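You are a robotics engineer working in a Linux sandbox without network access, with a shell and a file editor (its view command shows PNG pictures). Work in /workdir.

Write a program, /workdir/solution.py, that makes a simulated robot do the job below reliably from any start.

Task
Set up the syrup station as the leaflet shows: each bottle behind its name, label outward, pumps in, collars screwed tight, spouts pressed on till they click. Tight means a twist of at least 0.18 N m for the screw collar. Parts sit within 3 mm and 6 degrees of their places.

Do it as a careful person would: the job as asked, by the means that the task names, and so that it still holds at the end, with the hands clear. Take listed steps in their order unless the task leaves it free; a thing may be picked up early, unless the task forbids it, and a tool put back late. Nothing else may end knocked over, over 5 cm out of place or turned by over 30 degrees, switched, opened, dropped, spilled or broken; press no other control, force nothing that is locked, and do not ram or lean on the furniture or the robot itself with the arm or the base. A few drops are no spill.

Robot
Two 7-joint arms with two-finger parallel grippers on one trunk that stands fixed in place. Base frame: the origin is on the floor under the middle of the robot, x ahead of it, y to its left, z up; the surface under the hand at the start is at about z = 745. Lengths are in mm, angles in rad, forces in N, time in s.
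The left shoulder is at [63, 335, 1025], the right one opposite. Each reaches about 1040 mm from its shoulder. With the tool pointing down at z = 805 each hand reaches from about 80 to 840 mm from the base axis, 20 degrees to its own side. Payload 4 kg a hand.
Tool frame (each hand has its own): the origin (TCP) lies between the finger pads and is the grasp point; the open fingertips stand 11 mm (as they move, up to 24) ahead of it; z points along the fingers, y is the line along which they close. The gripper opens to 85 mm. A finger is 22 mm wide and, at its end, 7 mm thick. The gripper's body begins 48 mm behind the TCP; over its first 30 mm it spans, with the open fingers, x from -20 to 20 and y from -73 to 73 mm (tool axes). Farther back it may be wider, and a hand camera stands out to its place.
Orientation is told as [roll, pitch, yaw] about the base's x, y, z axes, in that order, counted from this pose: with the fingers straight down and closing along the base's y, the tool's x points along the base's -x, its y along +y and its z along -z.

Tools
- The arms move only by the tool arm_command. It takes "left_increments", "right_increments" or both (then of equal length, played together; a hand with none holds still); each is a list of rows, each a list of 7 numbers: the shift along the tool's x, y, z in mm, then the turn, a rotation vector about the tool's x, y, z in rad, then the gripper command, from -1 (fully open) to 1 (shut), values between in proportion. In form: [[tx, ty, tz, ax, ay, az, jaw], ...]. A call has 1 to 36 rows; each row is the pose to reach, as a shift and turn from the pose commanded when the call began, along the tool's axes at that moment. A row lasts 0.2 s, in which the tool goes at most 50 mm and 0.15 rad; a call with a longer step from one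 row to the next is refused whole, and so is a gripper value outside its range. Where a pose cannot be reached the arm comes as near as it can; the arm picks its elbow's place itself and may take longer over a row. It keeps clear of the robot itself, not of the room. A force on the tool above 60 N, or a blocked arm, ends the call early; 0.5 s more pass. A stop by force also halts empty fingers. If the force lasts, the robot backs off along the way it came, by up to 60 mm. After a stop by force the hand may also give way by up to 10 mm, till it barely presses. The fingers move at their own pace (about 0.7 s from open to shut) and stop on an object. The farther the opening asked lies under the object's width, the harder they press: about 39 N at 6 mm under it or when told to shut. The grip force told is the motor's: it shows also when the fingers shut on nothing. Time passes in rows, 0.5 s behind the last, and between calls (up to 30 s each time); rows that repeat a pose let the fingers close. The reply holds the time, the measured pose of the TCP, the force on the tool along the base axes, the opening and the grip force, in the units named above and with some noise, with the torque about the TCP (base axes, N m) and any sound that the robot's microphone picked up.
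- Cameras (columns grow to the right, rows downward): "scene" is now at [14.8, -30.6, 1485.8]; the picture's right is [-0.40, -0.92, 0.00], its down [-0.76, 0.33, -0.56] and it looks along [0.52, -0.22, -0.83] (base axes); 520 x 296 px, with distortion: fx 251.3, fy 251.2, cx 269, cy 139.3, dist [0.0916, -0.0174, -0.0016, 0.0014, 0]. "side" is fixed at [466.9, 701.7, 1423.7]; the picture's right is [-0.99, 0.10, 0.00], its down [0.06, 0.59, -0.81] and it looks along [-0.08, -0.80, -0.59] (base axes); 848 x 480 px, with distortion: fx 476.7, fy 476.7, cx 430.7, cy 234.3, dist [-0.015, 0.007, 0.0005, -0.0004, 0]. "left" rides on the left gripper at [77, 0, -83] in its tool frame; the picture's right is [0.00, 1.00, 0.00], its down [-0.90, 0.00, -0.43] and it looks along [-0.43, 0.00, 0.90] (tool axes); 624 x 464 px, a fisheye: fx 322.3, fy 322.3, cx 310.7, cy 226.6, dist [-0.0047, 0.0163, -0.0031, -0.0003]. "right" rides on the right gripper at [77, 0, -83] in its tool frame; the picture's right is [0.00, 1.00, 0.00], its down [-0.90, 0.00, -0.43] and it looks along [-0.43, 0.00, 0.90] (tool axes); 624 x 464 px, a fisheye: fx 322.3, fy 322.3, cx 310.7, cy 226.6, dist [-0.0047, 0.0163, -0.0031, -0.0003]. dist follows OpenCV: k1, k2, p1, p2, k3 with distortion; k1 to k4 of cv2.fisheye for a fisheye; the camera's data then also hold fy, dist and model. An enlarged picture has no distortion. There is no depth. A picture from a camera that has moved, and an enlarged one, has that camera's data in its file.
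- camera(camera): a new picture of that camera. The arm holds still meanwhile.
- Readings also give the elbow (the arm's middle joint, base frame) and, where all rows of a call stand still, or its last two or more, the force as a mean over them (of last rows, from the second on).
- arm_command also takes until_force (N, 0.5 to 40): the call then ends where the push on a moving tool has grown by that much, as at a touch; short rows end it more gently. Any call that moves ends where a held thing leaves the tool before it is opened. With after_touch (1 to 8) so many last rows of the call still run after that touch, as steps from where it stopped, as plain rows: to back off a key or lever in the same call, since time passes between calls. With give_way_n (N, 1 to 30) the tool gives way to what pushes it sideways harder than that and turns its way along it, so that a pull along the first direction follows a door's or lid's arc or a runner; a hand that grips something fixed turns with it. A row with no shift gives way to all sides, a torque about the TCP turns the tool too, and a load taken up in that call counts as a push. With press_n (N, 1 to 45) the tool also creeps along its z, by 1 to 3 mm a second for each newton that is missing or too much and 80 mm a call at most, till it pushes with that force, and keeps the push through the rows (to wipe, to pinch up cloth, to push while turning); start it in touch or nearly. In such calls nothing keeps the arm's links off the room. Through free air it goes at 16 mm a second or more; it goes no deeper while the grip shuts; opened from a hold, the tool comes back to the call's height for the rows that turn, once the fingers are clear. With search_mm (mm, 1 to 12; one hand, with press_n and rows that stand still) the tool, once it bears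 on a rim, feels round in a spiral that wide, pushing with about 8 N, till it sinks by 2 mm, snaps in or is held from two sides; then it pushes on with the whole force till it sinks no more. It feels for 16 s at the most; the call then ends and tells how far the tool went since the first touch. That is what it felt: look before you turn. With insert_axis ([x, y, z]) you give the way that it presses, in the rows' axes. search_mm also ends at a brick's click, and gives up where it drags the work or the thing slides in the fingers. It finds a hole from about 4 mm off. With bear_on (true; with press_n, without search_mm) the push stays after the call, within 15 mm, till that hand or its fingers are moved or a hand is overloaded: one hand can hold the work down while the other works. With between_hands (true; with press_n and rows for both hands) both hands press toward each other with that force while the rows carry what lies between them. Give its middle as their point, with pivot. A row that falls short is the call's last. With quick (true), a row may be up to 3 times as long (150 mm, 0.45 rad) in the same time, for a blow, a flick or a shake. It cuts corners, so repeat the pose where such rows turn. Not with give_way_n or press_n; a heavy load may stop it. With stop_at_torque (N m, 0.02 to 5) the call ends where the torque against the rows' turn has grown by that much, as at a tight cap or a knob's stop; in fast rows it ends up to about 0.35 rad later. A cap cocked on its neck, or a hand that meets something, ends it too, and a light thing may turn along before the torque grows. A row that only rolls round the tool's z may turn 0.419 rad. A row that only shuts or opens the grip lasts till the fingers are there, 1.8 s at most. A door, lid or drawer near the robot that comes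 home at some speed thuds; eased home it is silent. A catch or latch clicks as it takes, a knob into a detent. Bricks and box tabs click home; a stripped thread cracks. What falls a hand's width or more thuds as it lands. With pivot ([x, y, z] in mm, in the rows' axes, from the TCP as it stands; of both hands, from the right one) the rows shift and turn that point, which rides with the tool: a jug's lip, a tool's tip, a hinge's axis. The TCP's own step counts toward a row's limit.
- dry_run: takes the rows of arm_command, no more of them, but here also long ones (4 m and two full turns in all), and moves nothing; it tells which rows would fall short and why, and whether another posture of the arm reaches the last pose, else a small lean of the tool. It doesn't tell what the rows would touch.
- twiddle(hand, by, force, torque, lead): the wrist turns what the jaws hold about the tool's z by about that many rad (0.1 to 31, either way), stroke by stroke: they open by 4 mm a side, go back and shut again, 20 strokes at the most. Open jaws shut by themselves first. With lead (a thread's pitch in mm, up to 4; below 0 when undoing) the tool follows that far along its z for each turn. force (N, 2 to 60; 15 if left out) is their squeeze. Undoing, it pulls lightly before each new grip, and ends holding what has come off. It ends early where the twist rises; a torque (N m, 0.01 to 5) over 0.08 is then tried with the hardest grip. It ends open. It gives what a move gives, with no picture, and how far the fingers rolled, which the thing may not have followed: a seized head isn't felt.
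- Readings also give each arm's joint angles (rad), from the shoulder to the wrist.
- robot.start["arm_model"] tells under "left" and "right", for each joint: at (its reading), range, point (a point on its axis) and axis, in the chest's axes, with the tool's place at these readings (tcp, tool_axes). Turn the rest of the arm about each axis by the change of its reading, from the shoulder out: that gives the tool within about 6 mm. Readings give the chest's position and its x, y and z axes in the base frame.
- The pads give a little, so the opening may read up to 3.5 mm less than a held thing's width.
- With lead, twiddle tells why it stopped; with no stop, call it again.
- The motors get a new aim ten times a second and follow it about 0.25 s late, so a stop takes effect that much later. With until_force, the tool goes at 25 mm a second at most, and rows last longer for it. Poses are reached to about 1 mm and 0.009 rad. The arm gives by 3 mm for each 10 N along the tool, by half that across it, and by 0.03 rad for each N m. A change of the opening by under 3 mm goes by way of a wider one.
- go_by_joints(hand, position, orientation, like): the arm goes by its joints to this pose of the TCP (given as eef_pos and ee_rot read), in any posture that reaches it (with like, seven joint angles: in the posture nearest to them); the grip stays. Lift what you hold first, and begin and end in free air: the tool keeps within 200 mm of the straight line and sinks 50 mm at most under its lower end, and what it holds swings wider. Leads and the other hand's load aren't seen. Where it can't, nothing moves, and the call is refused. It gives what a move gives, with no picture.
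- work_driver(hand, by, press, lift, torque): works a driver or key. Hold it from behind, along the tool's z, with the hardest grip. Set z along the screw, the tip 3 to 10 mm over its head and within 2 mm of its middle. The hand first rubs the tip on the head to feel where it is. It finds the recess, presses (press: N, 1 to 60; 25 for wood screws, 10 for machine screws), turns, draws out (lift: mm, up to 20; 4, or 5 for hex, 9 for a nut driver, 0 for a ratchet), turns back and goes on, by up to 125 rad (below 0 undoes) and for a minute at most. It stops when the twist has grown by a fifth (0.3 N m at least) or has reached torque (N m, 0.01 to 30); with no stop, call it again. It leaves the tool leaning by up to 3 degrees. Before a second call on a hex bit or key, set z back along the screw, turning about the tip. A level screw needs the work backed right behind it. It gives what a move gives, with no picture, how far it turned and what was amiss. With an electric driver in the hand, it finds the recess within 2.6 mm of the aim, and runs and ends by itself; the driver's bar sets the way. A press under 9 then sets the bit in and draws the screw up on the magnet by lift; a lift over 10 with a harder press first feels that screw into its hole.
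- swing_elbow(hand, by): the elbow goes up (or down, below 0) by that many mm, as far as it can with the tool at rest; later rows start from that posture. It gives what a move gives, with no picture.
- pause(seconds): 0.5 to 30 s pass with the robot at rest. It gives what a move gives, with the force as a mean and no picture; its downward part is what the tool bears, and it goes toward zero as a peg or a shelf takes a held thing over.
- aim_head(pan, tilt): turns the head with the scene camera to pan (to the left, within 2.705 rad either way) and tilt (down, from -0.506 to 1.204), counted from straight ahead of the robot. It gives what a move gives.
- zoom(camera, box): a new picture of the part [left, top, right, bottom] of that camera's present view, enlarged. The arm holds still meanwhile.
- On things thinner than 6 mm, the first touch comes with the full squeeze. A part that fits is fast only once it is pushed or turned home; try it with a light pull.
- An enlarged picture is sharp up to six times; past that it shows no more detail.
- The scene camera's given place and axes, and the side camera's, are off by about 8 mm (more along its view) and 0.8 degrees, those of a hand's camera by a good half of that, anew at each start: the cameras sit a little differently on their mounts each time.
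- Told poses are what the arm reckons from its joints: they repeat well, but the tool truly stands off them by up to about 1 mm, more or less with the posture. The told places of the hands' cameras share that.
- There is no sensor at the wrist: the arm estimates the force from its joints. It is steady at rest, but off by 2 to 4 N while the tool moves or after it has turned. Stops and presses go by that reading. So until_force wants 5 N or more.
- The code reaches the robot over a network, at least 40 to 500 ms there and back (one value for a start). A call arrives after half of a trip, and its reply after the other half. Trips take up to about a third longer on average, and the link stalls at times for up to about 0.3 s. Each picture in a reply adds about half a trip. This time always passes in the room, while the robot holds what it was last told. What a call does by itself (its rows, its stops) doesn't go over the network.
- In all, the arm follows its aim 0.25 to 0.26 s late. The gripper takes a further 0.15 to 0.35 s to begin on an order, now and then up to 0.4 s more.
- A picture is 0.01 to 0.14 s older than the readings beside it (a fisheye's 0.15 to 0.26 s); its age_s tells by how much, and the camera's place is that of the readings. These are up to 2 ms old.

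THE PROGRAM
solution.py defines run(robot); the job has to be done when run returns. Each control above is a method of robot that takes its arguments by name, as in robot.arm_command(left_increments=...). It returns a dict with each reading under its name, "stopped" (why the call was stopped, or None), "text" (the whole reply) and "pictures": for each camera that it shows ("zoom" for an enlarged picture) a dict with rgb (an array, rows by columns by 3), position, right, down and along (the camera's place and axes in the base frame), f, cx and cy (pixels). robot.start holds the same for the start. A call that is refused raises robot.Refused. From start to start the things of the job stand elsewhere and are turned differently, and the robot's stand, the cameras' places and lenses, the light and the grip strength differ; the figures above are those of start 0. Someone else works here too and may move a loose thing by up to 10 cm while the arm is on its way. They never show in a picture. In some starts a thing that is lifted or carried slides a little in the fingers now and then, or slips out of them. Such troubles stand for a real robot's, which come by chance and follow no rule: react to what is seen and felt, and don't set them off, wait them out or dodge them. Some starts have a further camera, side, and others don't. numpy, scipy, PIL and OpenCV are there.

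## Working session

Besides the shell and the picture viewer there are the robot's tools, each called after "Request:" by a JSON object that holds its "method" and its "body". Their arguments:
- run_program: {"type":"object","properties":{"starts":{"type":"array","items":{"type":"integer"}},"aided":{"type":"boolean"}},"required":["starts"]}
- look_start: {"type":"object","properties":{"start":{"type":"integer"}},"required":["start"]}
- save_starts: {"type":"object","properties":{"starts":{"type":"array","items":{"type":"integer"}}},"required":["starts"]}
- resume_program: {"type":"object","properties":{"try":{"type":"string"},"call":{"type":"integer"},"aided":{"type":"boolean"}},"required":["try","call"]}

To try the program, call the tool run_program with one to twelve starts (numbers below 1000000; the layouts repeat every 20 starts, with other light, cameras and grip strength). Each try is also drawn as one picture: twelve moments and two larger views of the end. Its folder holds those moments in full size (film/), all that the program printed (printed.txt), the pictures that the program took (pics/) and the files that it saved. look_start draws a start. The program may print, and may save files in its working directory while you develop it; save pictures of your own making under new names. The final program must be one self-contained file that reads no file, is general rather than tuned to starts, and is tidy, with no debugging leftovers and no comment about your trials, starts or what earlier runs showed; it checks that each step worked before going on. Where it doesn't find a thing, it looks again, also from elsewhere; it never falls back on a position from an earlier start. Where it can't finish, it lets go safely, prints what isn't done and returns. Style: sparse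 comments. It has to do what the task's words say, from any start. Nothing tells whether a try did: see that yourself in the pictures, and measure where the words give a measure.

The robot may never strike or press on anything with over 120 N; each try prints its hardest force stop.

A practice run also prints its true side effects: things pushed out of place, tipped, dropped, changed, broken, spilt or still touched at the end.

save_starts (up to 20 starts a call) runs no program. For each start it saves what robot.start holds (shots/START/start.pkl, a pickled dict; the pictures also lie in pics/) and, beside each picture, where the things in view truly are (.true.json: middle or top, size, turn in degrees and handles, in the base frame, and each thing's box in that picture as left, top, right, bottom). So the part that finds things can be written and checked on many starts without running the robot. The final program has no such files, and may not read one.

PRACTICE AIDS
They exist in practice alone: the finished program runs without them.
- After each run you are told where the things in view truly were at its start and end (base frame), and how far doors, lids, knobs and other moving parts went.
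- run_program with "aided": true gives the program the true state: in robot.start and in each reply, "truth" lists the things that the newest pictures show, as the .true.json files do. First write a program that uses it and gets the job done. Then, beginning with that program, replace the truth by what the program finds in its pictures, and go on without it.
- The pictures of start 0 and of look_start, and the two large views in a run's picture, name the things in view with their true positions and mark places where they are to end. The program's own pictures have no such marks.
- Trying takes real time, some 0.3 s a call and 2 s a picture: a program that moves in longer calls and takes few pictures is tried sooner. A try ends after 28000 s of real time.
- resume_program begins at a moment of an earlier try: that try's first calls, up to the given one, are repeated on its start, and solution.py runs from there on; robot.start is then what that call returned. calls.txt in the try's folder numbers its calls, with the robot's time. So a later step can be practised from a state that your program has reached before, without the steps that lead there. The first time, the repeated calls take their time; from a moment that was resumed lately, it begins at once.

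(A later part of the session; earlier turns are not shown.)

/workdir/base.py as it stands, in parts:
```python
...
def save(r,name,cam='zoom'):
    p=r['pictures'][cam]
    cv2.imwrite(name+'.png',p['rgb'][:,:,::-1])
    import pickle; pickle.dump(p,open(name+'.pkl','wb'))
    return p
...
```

```bash
cd /workdir && sed -n 1220,1743p solution.py
```

```text
            if key not in known:
                known[key] = effort(arm, place, width, draw_of(kind, goal) if spare else kind.plunge, obstacles)
            push(cost + known[key], "ready", arm, hold, width, goal)
        else:
            yield arm, hold, width, goal


SURE_TWIST = 0.18 + 0.03  # what is asked, and a margin for the noise of the reading
THREAD_PITCH, THREAD_LENGTH, STROKE = 3.0, 6.8, 3.75
ROLLS = (2.4, 0.9, 3.9)


class Job:
    def __init__(self, robot):
        self.link = Link(robot)
        self.arms = [Arm(self.link, side) for side in ("left", "right")]
        self.arms[1].other, self.arms[0].other = self.arms
        self.arm = self.scene = self.names = self.head_view = self.head_caddy = None
        self.load = self.hold = self.held_gap = None
        self.last_seen, self.tried_grips, self.vain_hunts = {}, [], 0

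    # Getting about

    def travel(self, arm, goal, by_joints=False):
        obstacles, level = (self.scene.obstacles(), self.scene.level) if self.scene else (Obstacles([]), TABLE_GUESS)
        skin = hand_skin(round(arm.opening), 14)
        legs = route(arm, arm.aim, goal, skin, obstacles, level)
        if legs is None:
            arm.move(retreat(arm, skin, obstacles, level), stride=12)
            raise Setback(f"there is no clear way for the {arm.side} hand")
        stops = [arm.aim] + [leg[-1] for leg in legs]
        if aloft := [k for k, pose in enumerate(stops) if apply(pose, skin)[:, 2].min() > level + 205]:
            k = aloft[0 if by_joints else -1]
            arm.move(*legs[:k])
            legs = [] if by_joints and arm.unwind(goal) else legs[k:]
            if abs(arm.reading("joint angles")[2]) > 0.4:
                arm.unwind(arm.aim)
        arm.move(*legs)

    def way(self, arm, start, goal, load, hold, width):
        """The legs by which to carry a load, or None. A tight spot is left backwards, as the hand came in."""
        cloud = np.vstack([hand_skin(round(width), 14), apply(hold, load.kind.skin)])
        onward = goal @ inverse(hold), cloud, self.scene.obstacles(load), self.scene.level, self.scene.over_board
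        if (legs := route(arm, start, *onward)) is not None:
            return legs
        out = [shift(z=draw_of(load.kind, start @ hold)) @ start @ shift(z=-back) for back in (0, HOVER)]
        return (legs := route(arm, out[-1], *onward)) and [out, *legs]

    def park(self, arm):
        if norm(arm.aim[:3, 3] - arm.rest) > 10:
            self.travel(arm, tool_pose(arm.rest, 1.6), by_joints=True)

    def use(self, arm):
        if self.arm not in (None, arm):
            self.park(self.arm)
        self.arm = arm
        if arm.caddy is not None:
            self.scene.rebase(arm.caddy)

    def nearer_arm(self, point):
        ready = [arm for arm in self.arms if arm.caddy is not None]
        return min(ready, key=lambda arm: max(norm((point - arm.shoulder)[:2]), 600) - (arm is self.arm))

    def stand_over(self, target, distance, roll, lean=0.0):
        """Brings the hand's camera to look at a target from above everything; tells whether it could."""
        arm, obstacles = self.arm, self.scene.obstacles()
        bearing = heading(target - arm.shoulder)
        for more, back in itertools.product(np.arange(0, 0.9, 0.05), (0, 25, 50)):
            tilt = (lean + more) * np.array([np.sin(bearing), -np.cos(bearing)])
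            pose = arm.viewpoint(target, distance + back, bearing + roll, tilt)
            skin = apply(pose, hand_skin(85, 14))
            if arm.strain(pose) < 0.8 and skin[:, 2].min() > self.scene.level + 180 and obstacles.gaps(skin).min() > 15:
                self.travel(arm, pose)
                arm.grip(85)
                return True
        return False

    # Looking

    def find_station(self):
        for arm in self.arms:
            self.park(arm)
        for pan, tilt in ((0, 0.95), (-0.3, 0.85), (0.3, 0.85), (0, 1.15), (-0.7, 0.9), (0.7, 0.9), (0, 0.6)):
            self.link.call("aim_head", pan=pan, tilt=tilt)
            self.head_view = View(self.link.call("camera", camera="scene")["pictures"]["scene"])
            if found := find_station(self.head_view):
                view = self.look_from_head(apply(found[0], grid(50, *found[1] / 2 + 90, 0)))
                found = find_station(view) or found
                self.head_caddy = spot_caddy(view, found[2])
                if self.head_caddy is not None and (names := read_plates(view, self.head_caddy)):
                    self.scene, self.names = Scene(*found), names
                    return
        raise Setback("the caddy and its names were not found")

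    def look_from_head(self, points):
        reply = self.link.call("zoom", camera="scene", box=self.head_view.box_around(points))
        return View(reply["pictures"]["zoom"], white=self.head_view.white)

    def calibrate(self, arm):
        """Learns from the caddy how a hand's camera sits, and where the caddy is for that arm."""
        self.use(arm)
        scene, sightings, whites, wide = self.scene, [], [], []
        stands = ((0.8, 0.5, 300), (2.4, 0.0, 260), (4.0, 0.25, 260), (3.2, 0.1, 280), (1.6, 0.3, 280), (0.8, 0.1, 260))
        for roll, lean, distance in stands:
            if len(sightings) < 3 and self.stand_over(apply(scene.caddy, 36 * UP), distance, roll, lean):
                view = arm.look(around(apply(scene.caddy, CADDY_TOP[0].corners), 32))
                wide.append(arm.look())
                if (seen := spot_caddy(view, scene.caddy)) is not None:
                    sightings.append((matches(CADDY_TOP[:1], seen, view, 1.0), view))
                    metal = apply(seen, list(itertools.product((-33, 0, 33), (-113, -40, 40, 113), [36])))
                    whites.append(unit(np.median(sample(view.rgb, view.project(metal)[None])[0], axis=0)))
        if len(sightings) < 3:
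            raise Setback(f"the {arm.side} hand's camera did not find the caddy")
        arm.lens.white = np.mean(whites, axis=0) / np.mean(whites)
        caddy, arm.fix = calibrate(sightings, scene.caddy, arm.mount, 10)
        scene.rebase(caddy)
        for view in wide:
            view.pose, view.white = view.told @ arm.fix, arm.lens.white
        scene.update(wide, BOTTLES + [PUMP], 0.6)
        arm.caddy, arm.fix = calibrate(sightings, shift(z=self.touch_caddy()) @ caddy, arm.mount, 0.2)
        scene.rebase(arm.caddy)
        self.hunt([PUMP])

    def touch_caddy(self):
        """How much higher than thought the caddy's top is felt."""
        arm, obstacles = self.arm, self.scene.obstacles()
        poses = [self.scene.caddy @ tool_pose([0, y, 36 + finger_reach(0)], yaw)
                 for y in (-40, 40) for yaw in np.radians(range(0, 360, 45))]
        touch = min(poses, key=lambda pose: effort(arm, shift(z=4) @ pose, 0, 20, obstacles)
                    + 0.1 * norm((pose - arm.aim)[:3, 0]) + 0.001 * arm.posture(pose)[0])
        arm.grip(0)
        self.travel(arm, shift(z=20) @ touch)
        arm.feel(shift(z=-8) @ touch, 7, stride=2.0)
        felt = arm.pose[2, 3] - touch[2, 3]
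        arm.move(shift(z=30) @ touch)
        if abs(felt) > 6:
            raise Setback("the caddy was not felt where it was seen")
        return felt

    def hunt(self, kinds):
        """Looks over the board, from several sides, till no thing of these kinds is missing."""
        scene, sides = self.scene, (-1, 1, 0) if kinds[0] in BOTTLES else (1, -1, 0)
        middle = apply(turn(z=2.4 * self.vain_hunts), [60 * bool(self.vain_hunts), 0, 20])
        middle[2] += 0.6 * RACK_HEIGHT * (PUMP in kinds and len(scene.rack_holes) < PUMP.count)
        centres = [self.last_seen[kind] for kind in kinds if kind in self.last_seen and scene.missing(kind)]
        centres += [apply(scene.board, middle + [0, side * 0.62 * scene.half[1], 0]) for side in sides]
        for centre in centres:
            views = []
            for roll in ROLLS:
                if not any(scene.missing(kind) for kind in kinds):
                    return
                self.use(self.nearer_arm(centre))
                if self.stand_over(centre, 320, roll):
                    views.append(self.arm.look(around(centre, 250)))
                    scene.update(views, KINDS, 0.5 + 0.1 * bool(self.last_seen))
            for kind in filter(scene.missing, kinds):
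                scene.find_seated(kind, views)
                if scene.missing(kind) and len(views) > 1:
                    scene.find_fallen(kind, views, centre)
        self.vain_hunts += 1

    def relocate(self, thing, reach=12):
        """Looks closely at a thing; tells whether it is still there."""
        views = self.scene.screened([self.arm.look(around(apply(thing.pose, thing.kind.skin), 6 + reach))], thing)
        score, pose = fit_near(thing.kind, thing.pose, views, reach)
        if score > 0.5:
            thing.label_known &= apart(pose, thing.pose) < 7
            thing.pose = pose
            if thing.kind is COLLAR and thing.pocket is None and shows_mouth(pose, views):
                thing.pose = pose @ shift(z=18) @ turn(x=PI)
                raise Setback("the collar stands upside down")
        return score > 0.5

    def lose(self, thing):
        if thing in self.scene.things:
            self.scene.things.remove(thing)
        self.last_seen[thing.kind] = np.r_[thing.pose[:2, 3], self.scene.level + 20]

    def faces_front(self, thing):
        return abs(heading((inverse(self.scene.caddy) @ thing.pose)[:3, 0])) < np.radians(4.5)

    def read_label(self, bottle):
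        """Turns a bottle's frame so that x points to its label."""
        unseen = np.ones(4, bool)
        self.use(self.nearer_arm(bottle.mark))
        arm, rolls = self.arm, list(np.arange(0.5, 4.9, 0.4))
        bearing = heading(bottle.mark - arm.shoulder)

        def target(roll):
            return bottle.mark - 65 * np.array([np.cos(bearing + roll), np.sin(bearing + roll), 0])

        def promise(roll):
            eye = apply(arm.viewpoint(target(roll), 220, bearing + roll), arm.mount[:3, 3])
            x, y, _ = unit(eye - bottle.mark) @ bottle.pose[:3, :3]
            return ramp(np.array([x, y, -x, -y]), 0.25, 0.35) @ unseen - 0.1 * abs(roll - arm.posture(arm.aim)[2])

        for _ in range(5):
            roll = max(rolls, key=promise)
            rolls.remove(roll)
            if not self.stand_over(target(roll), 220, roll):
                continue
            view, = self.scene.screened([arm.look(around(apply(bottle.pose, bottle.kind.skin), 20))], bottle)
            score, pose = fit_near(bottle.kind, bottle.pose, [view])
            if score < 0.45 or apart(pose, bottle.pose) > 9:
                break
            bottle.pose = pose
            amounts = print_on_faces(pose, view)
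            unseen &= np.isnan(amounts)
            labelled = np.nan_to_num(amounts) > PRINTED
            if labelled.any() or unseen.sum() == 1:
                face = np.nanargmax(amounts) if labelled.any() else unseen.argmax()
                bottle.pose, bottle.label_known = pose @ turn(z=face * PI / 2), True
                return
        self.lose(bottle)
        raise Setback(f"the label of the {bottle.kind.name} was not seen")

    def inspect(self, things):
        """With the hands clear, looks whether labels or nozzles face the front; in doubt, from near by."""
        scene = self.scene
        if things[0].kind is SPOUT and self.link.clicks < 3:
            for thing in things:
                thing.pocket = None
            raise Setback("one was heard to come loose")
        self.park(self.arm)
        poses = [self.head_caddy @ inverse(scene.caddy) @ thing.pose for thing in things]
        view = self.look_from_head(around([apply(pose, t.kind.skin) for pose, t in zip(poses, things)], 25))
        for thing, pose in zip(things, poses):
            score, pose = fit_near(thing.kind, pose, [view.behind([(self.head_caddy, CADDY)])])
            if thing.kind is SPOUT:
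                sure = score > 0.5 and pose[:3, 0] @ self.head_caddy[:3, 0] > np.cos(np.radians(4.5))
            else:
                sure = print_on_faces(pose, view)[0] > PRINTED
            if not sure:
                self.check_fitted(thing, afresh=True)
            thing.proven = True

    def check_fitted(self, thing, afresh=False):
        seen = not afresh and self.relocate(thing, 5)
        for roll in ROLLS:
            if not seen:
                self.use(self.nearer_arm(thing.mark))
                seen = self.stand_over(thing.mark, 200, roll) and self.relocate(thing, 5)
        if not seen:
            self.lose(thing)
            raise Setback(f"the {thing.kind.name} is not seen in its place")
        if afresh and thing.kind in BOTTLES:
            self.read_label(thing)
        if thing.kind.symmetry and not self.faces_front(thing):
            thing.pocket = None
            raise Setback(f"the {thing.kind.name} does not face the front")

    # Handling

    def dislike(self, arm, pick):
        failures = sum(np.exp(-((pick - tool)[:3, :3] ** 2).sum() / 0.3) for tool in self.tried_grips
                       if apart(pick, tool) < 30)
        return 2 * failures + (0.05 * norm((pick - arm.aim)[:3, 0]) if arm is self.arm else 0.5)

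    def plan(self, thing, goals, spare=False):
        """(arm, hold, width, goal in the caddy's frame) for the easiest move to one of the goals, or None."""
        options = grasps(self.arms, thing, goals, spare, self.scene.obstacles(thing), self.dislike) if goals else []
        for arm, hold, width, goal in itertools.islice(options, 6):
            above = shift(z=draw_of(thing.kind, goal) if spare else thing.kind.plunge) @ goal
            if self.way(arm, thing.pose @ inverse(hold), above, thing, hold, width):
                return arm, hold, width, inverse(self.scene.caddy) @ goal
        return None

    def take(self, thing, arm, hold, width):
        kind = thing.kind
        self.use(arm)
        arm.grip(min(arm.opening, width + SPARE))
        self.tried_grips.append(thing.pose @ inverse(hold))
        self.travel(arm, thing.pose @ inverse(hold) @ shift(z=-HOVER))
        arm.grip(width + SPARE)
        self.scene.update([arm.look()], KINDS, 0.62)
        if thing not in self.scene.things or not self.relocate(thing):
            self.lose(thing)
            raise Setback(f"the {kind.name} is no longer where it was")
        if kind in BOTTLES and (not thing.label_known or any(map(self.scene.missing, BOTTLES))):
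            raise Setback("a bottle has been moved")
        pick = thing.pose @ inverse(hold)
        if self.scene.obstacles(thing).gaps(apply(pick, hand_skin(width + SPARE, 8))).min() < 0:
            raise Setback(f"there is no room for the fingers beside the {kind.name}")
        arm.feel(pick, 12)
        if apart(arm.pose, pick) < 3:
            arm.grip(0)
        if arm.opening > 0 or abs(arm.gap - width) > 3:
            self.let_go(width)
            self.lose(thing)
            raise Setback(f"the fingers did not close on the {kind.name}")
        self.load, self.hold, self.held_gap = thing, inverse(arm.pose) @ thing.pose, arm.gap
        if kind is SPOUT and thing.pose[2, 3] > self.scene.level + 150:  # a pull alone would lift the bottle
            arm.move(thing.pose @ turn(z=0.2) @ inverse(self.hold), arm.aim)

    def let_go(self, width):
        arm = self.arm
        arm.grip(min(85, max(width + SPARE, arm.gap + 6 * (arm.opening == 0))))
        self.load = None
        arm.move(arm.aim @ shift(z=-HOVER), stride=25)

    def check_load(self):
        """Looks how the load sits in the fingers; tells how far it has slid."""
        arm, kind, before = self.arm, self.load.kind, self.hold
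        self.load.pose = arm.pose @ before
        if arm.gap < self.held_gap - 3:
            arm.play([arm.aim] * 3)
        if arm.gap < 3:
            raise Setback(f"the {kind.name} slipped out")
        guess = before
        if arm.gap < self.held_gap - 3:  # it has slid down to a thinner part
            guess = before @ shift(z=kind.grip_floor + 10 - kind.skin[:, 2].max())
        skin = apply(arm.pose @ guess, kind.skin)
        view = arm.look(around(skin, 12))
        if view.behind([(self.scene.caddy, self.scene.rack())]).sees(skin).sum() < 0.6 * view.sees(skin).sum():
            return 0
        score, hold = fit_held(kind, arm.pose, arm.gap, guess, view)
        if score < 0.4 or apply(hold, kind.skin)[:, 2].min() > finger_reach(arm.gap) - 4:
            raise Setback(f"the {kind.name} sits badly in the fingers")
        self.hold, self.held_gap, self.load.pose = hold, arm.gap, arm.pose @ hold
        return norm(apply(hold, kind.skin) - apply(before, kind.skin)).max()

    def carry(self, goal):
        arm = self.arm
        for _ in range(5):
            legs = self.way(arm, arm.aim, goal, self.load, self.hold, self.held_gap)
            if legs is None:
                break
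            for leg in legs:
                arm.move(leg, stride=24)
                if self.check_load() > 4:
                    break
            else:
                return
        raise Setback(f"the {self.load.kind.name} could not be carried to its place")

    def insert(self, seat, pocket):
        """Lowers the load onto its seat, feeling about for the way in, and lets go."""
        arm, thing, kind = self.arm, self.load, self.load.kind
        base = self.scene.fitted(BOTTLES if kind is PUMP else [PUMP], pocket)
        if base:
            self.relocate(base, 5)
            neck = self.scene.fitted(BOTTLES, pocket) if kind is COLLAR else base
            seat = pose_of([*(base.pose + neck.pose)[:2, 3] / 2, seat[2, 3]], seat[:3, :3])
        step = 2.0 if kind in BOTTLES else 1.3
        tries = [0j] + [k * step * np.exp(2.4j * n) for k in (1, 2) for n in range(1, 5 * k + 1)]
        for aside in tries:
            goal = shift(aside.real, aside.imag) @ seat @ inverse(self.hold)
            arm.move(shift(z=arm.aim[2, 3] - goal[2, 3]) @ goal, stride=10)
            clicks = self.link.clicks
            arm.feel(shift(z=-7) @ goal, 12 if kind in (COLLAR, SPOUT) else 8, stride=3 if aside else 5)
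            high = arm.pose[2, 3] - goal[2, 3]
            if abs(arm.gap - self.held_gap) > 3:
                self.let_go(self.held_gap)
                self.lose(thing)
                raise Setback(f"the {kind.name} slipped")
            if self.link.clicks > clicks if kind is SPOUT else high < (3 if kind is COLLAR else 6):
                break
            arm.move(shift(z=max(high + 6, 16 * (kind is SPOUT))) @ goal, stride=10)
            self.check_load()
        else:
            raise Setback(f"the {kind.name} did not go into its place")
        thing.pose, thing.pocket, thing.proven = seat, pocket, False
        self.let_go(self.held_gap)

    def put_down(self, rest=None):
        """Sets the load down in the open or, failing that, where it is."""
        arm, thing = self.arm, self.load
        if rest is None and abs(arm.gap - self.held_gap) < 3:
            obstacles, least = self.scene.obstacles(thing), np.inf
            for cost, pose in spun(thing.kind, self.scene.rests(thing)):
                cost += effort(arm, pose @ inverse(self.hold), round(arm.gap), 20, obstacles)
                if cost < least:
                    least, rest = cost, pose
        if rest is not None:
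            with suppress(Setback):
                self.carry(shift(z=draw_of(thing.kind, rest)) @ rest)
        if arm.gap > 3:
            lowest = apply(arm.aim @ self.hold, thing.kind.skin)[:, 2].min()
            arm.feel(shift(z=self.scene.level - 2 - lowest) @ arm.aim, 6)
        thing.pose = arm.pose @ self.hold
        self.lose(thing)
        self.let_go(self.held_gap)

    def relay(self, thing, seat):
        """Moves a thing that cannot go straight to its seat into the open, better turned; tells whether it could."""
        rests, pose = [], thing.pose
        for cost, thing.pose in self.scene.rests(thing):
            if self.plan(thing, [(0, seat)]):
                rests.append((cost - 4.7 * tilt_of(thing.pose), thing.pose))
            elif thing.kind is not PUMP and apart(thing.pose, pose) > 80:
                rests.append((cost + 5, thing.pose))
        thing.pose = pose
        if plan := self.plan(thing, rests, spare=True):
            self.take(thing, *plan[:3])
            self.put_down(self.scene.caddy @ plan[3])
        return plan is not None

    def install(self, wanted):
        """Fits one of the wanted (kind, pocket)."""
        scene = self.scene
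        self.hunt(list(dict(wanted)))
        pairs = [(thing, pocket) for kind, pocket in wanted for thing in scene.loose(kind) if scene.free(pocket, thing)]
        if wanted[0][0] not in BOTTLES:
            pairs.sort(key=lambda pair: apart(pair[0].pose, scene.caddy) - 1000 * tilt_of(pair[0].pose))
        for thing, pocket in pairs:
            if thing.kind in BOTTLES and not thing.label_known:
                self.read_label(thing)
            if plan := self.plan(thing, [(0, scene.seat(thing.kind, pocket))]):
                self.take(thing, *plan[:3])
                self.carry(shift(z=thing.kind.plunge) @ scene.caddy @ plan[3])
                self.insert(scene.caddy @ plan[3], pocket)
                self.check_fitted(thing)
                return
        if not any(self.relay(thing, scene.seat(thing.kind, pocket)) for thing, pocket in dict(pairs).items()):
            for thing in dict(pairs):
                self.lose(thing)
            raise Impasse("it cannot be reached" if pairs else "it was not found")

    # Screwing

    def collar_depth(self, collar):
        """Looks how far a collar is down its thread."""
        views = self.scene.screened([self.arm.look(around(collar.mark, 35))], collar)
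        poses = [shift(z=z) @ collar.pose for z in range(-8, 13, 2)]
        found = search(COLLAR.solids, COLLAR.tint, poses, grid(0.7, 4, 4, 0), views, 0.6)
        score, pose = best_fit(COLLAR.solids, found[:3], views, ANYHOW[:3])
        if score < 0.45:
            raise Setback("the collar is not seen on its bottle")
        collar.pose = pose
        return self.scene.level + COLLAR.seat - pose[2, 3]

    def roll(self, angle, sink, step):
        shares = np.linspace(0, 1, int(abs(angle) / step) + 2)[1:]
        rows = [self.arm.aim @ shift(z=share * sink) @ turn(z=share * angle) for share in shares]
        if trouble := self.arm.play(rows + rows[-1:]):
            raise Setback(f"the {self.arm.side} wrist was stopped: {trouble}")

    def stroke(self, angle, sink):
        """Grips the collar, turns it and opens; gives the twist that it bore."""
        arm = self.arm
        arm.grip(0)
        if abs(arm.gap - COLLAR.width) > 3:
            raise Setback("the fingers did not close on the collar")
        if arm.reading("grip_force") > 36:  # the pads are to slip before the thread could strip
            arm.grip(COLLAR.width - 8)
        self.roll(angle, sink, 0.22)
        borne = arm.reading("ft_torque")[2]
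        arm.grip(COLLAR.width + SPARE)
        return borne - arm.reading("ft_torque")[2]

    def screw(self, collar):
        self.use(self.nearer_arm(collar.mark))
        arm, proofs = self.arm, []

        def stance(lift):
            height = lift + 1.5 + finger_reach(COLLAR.width)
            return tool_pose(collar.pose[:3, 3] + height * UP, heading(collar.mark - arm.shoulder) + 0.6 + STROKE)

        arm.grip(COLLAR.width + SPARE)
        self.travel(arm, stance(60))
        to_go = max(0, THREAD_LENGTH - self.collar_depth(collar))
        arm.feel(stance(0), 12)
        try:
            for count in range(12):
                angle = STROKE if to_go > 0 else 2.4 - 0.09 * count
                sink = min(to_go, THREAD_PITCH * angle / (2 * PI))
                twist = self.stroke(angle, sink)
                to_go -= sink
                if to_go <= 0 and twist > SURE_TWIST:
                    proofs.append(twist)
                if len(proofs) == 2:
                    break
                self.roll(-angle, 0, 0.3)
        finally:
            self.let_go(COLLAR.width)
        if self.collar_depth(collar) < THREAD_LENGTH - 2 or len(proofs) < 2:
            raise Setback("it is not tight yet")
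        print(f"The {self.names[collar.pocket].name}'s collar bore {np.mean(proofs):.2f} N m.")
        collar.proven = True

    # The job

    def steps_left(self):
        """What is still to do, in the leaflet's order, as (words, action)."""
        if self.scene is None:
            return [("set up the station", self.find_station)]
        steps = [(f"measure the caddy with the {arm.side} hand", partial(self.calibrate, arm))
                 for arm in self.arms[::-1] if arm.caddy is None]
        for kinds in (self.names, [PUMP] * 3, [COLLAR] * 3, [SPOUT] * 3):
            parts = [self.scene.fitted(kinds, k) for k in range(3)]
            names = [f"the {kind.name}" + (kind is not bottle) * f" of the {bottle.name}"
                     for kind, bottle in zip(kinds, self.names)]
            wanted = [(kinds[k], k) for k in ((2, 1, 0) if kinds is self.names else (0, 1, 2)) if not parts[k]]
            steps += [(f"fit {names[k]}", partial(self.install, wanted)) for _, k in wanted]
            unproven = [k for k in (2, 1, 0) if not (parts[k] and parts[k].proven)]
            if COLLAR in kinds:
                steps += [(f"tighten {names[k]}", partial(self.screw, parts[k])) for k in unproven]
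            elif PUMP not in kinds and unproven:
                steps.append((f"check the {'spouts' if SPOUT in kinds else 'labels'}", partial(self.inspect, parts)))
        return steps

    def attempt(self, words, action):
        """Tells how much patience the attempt has cost."""
        try:
            action()
        except (Setback, self.link.robot.Refused) as trouble:
            print(f"Could not {words}: {trouble}.")
            return getattr(trouble, "weight", 1)
        return 1

    def work(self):
        spent = Counter()
        while (steps := self.steps_left()) and spent[steps[0][0]] < 10:
            spent[steps[0][0]] += self.attempt(*steps[0])
            if self.load:
                self.attempt(f"put the {self.load.kind.name} down", self.put_down)
        if self.arm and not self.load:
            self.attempt("draw the hand back", partial(self.park, self.arm))
        return [words for words, _ in steps]


def run(robot):
    left = Job(robot).work()
    print("Not done: " + "; ".join(left) + "." if left else "The syrup station is set up.")
```

```bash
cd /workdir && cmp solution.py v/sol_039.py && echo same && python - <<'E'
from PIL import Image, ImageDraw
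d='runs/039_start210/'
fs=['pics/122_zoom.png','pics/124_zoom.png','pics/127_zoom.png','pics/129_zoom.png','pics/131_zoom.png','film/04_207s.png','pics/138_zoom.png','pics/142_zoom.png','pics/146_zoom.png']
W=Image.new('RGB',(1200,900))
for i,f in enumerate(fs):
    im=Image.open(d+f).convert('RGB'); im.thumbnail((400,300))
    ImageDraw.Draw(im).text((3,3),f,fill='yellow')
    W.paste(im,(400*(i%3),300*(i//3)))
W.save('/tmp/m210.png')
E
```

```text
same
```

View /tmp/m210.png

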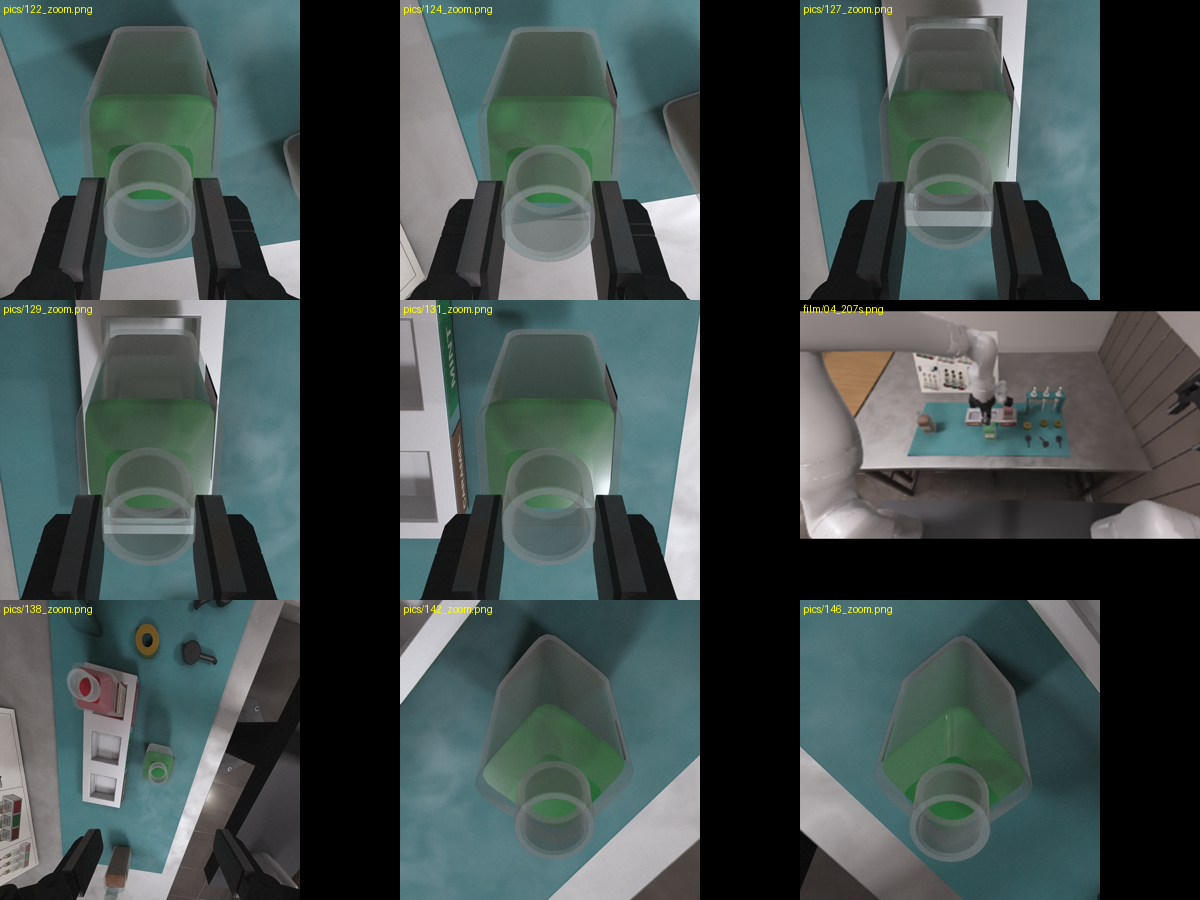

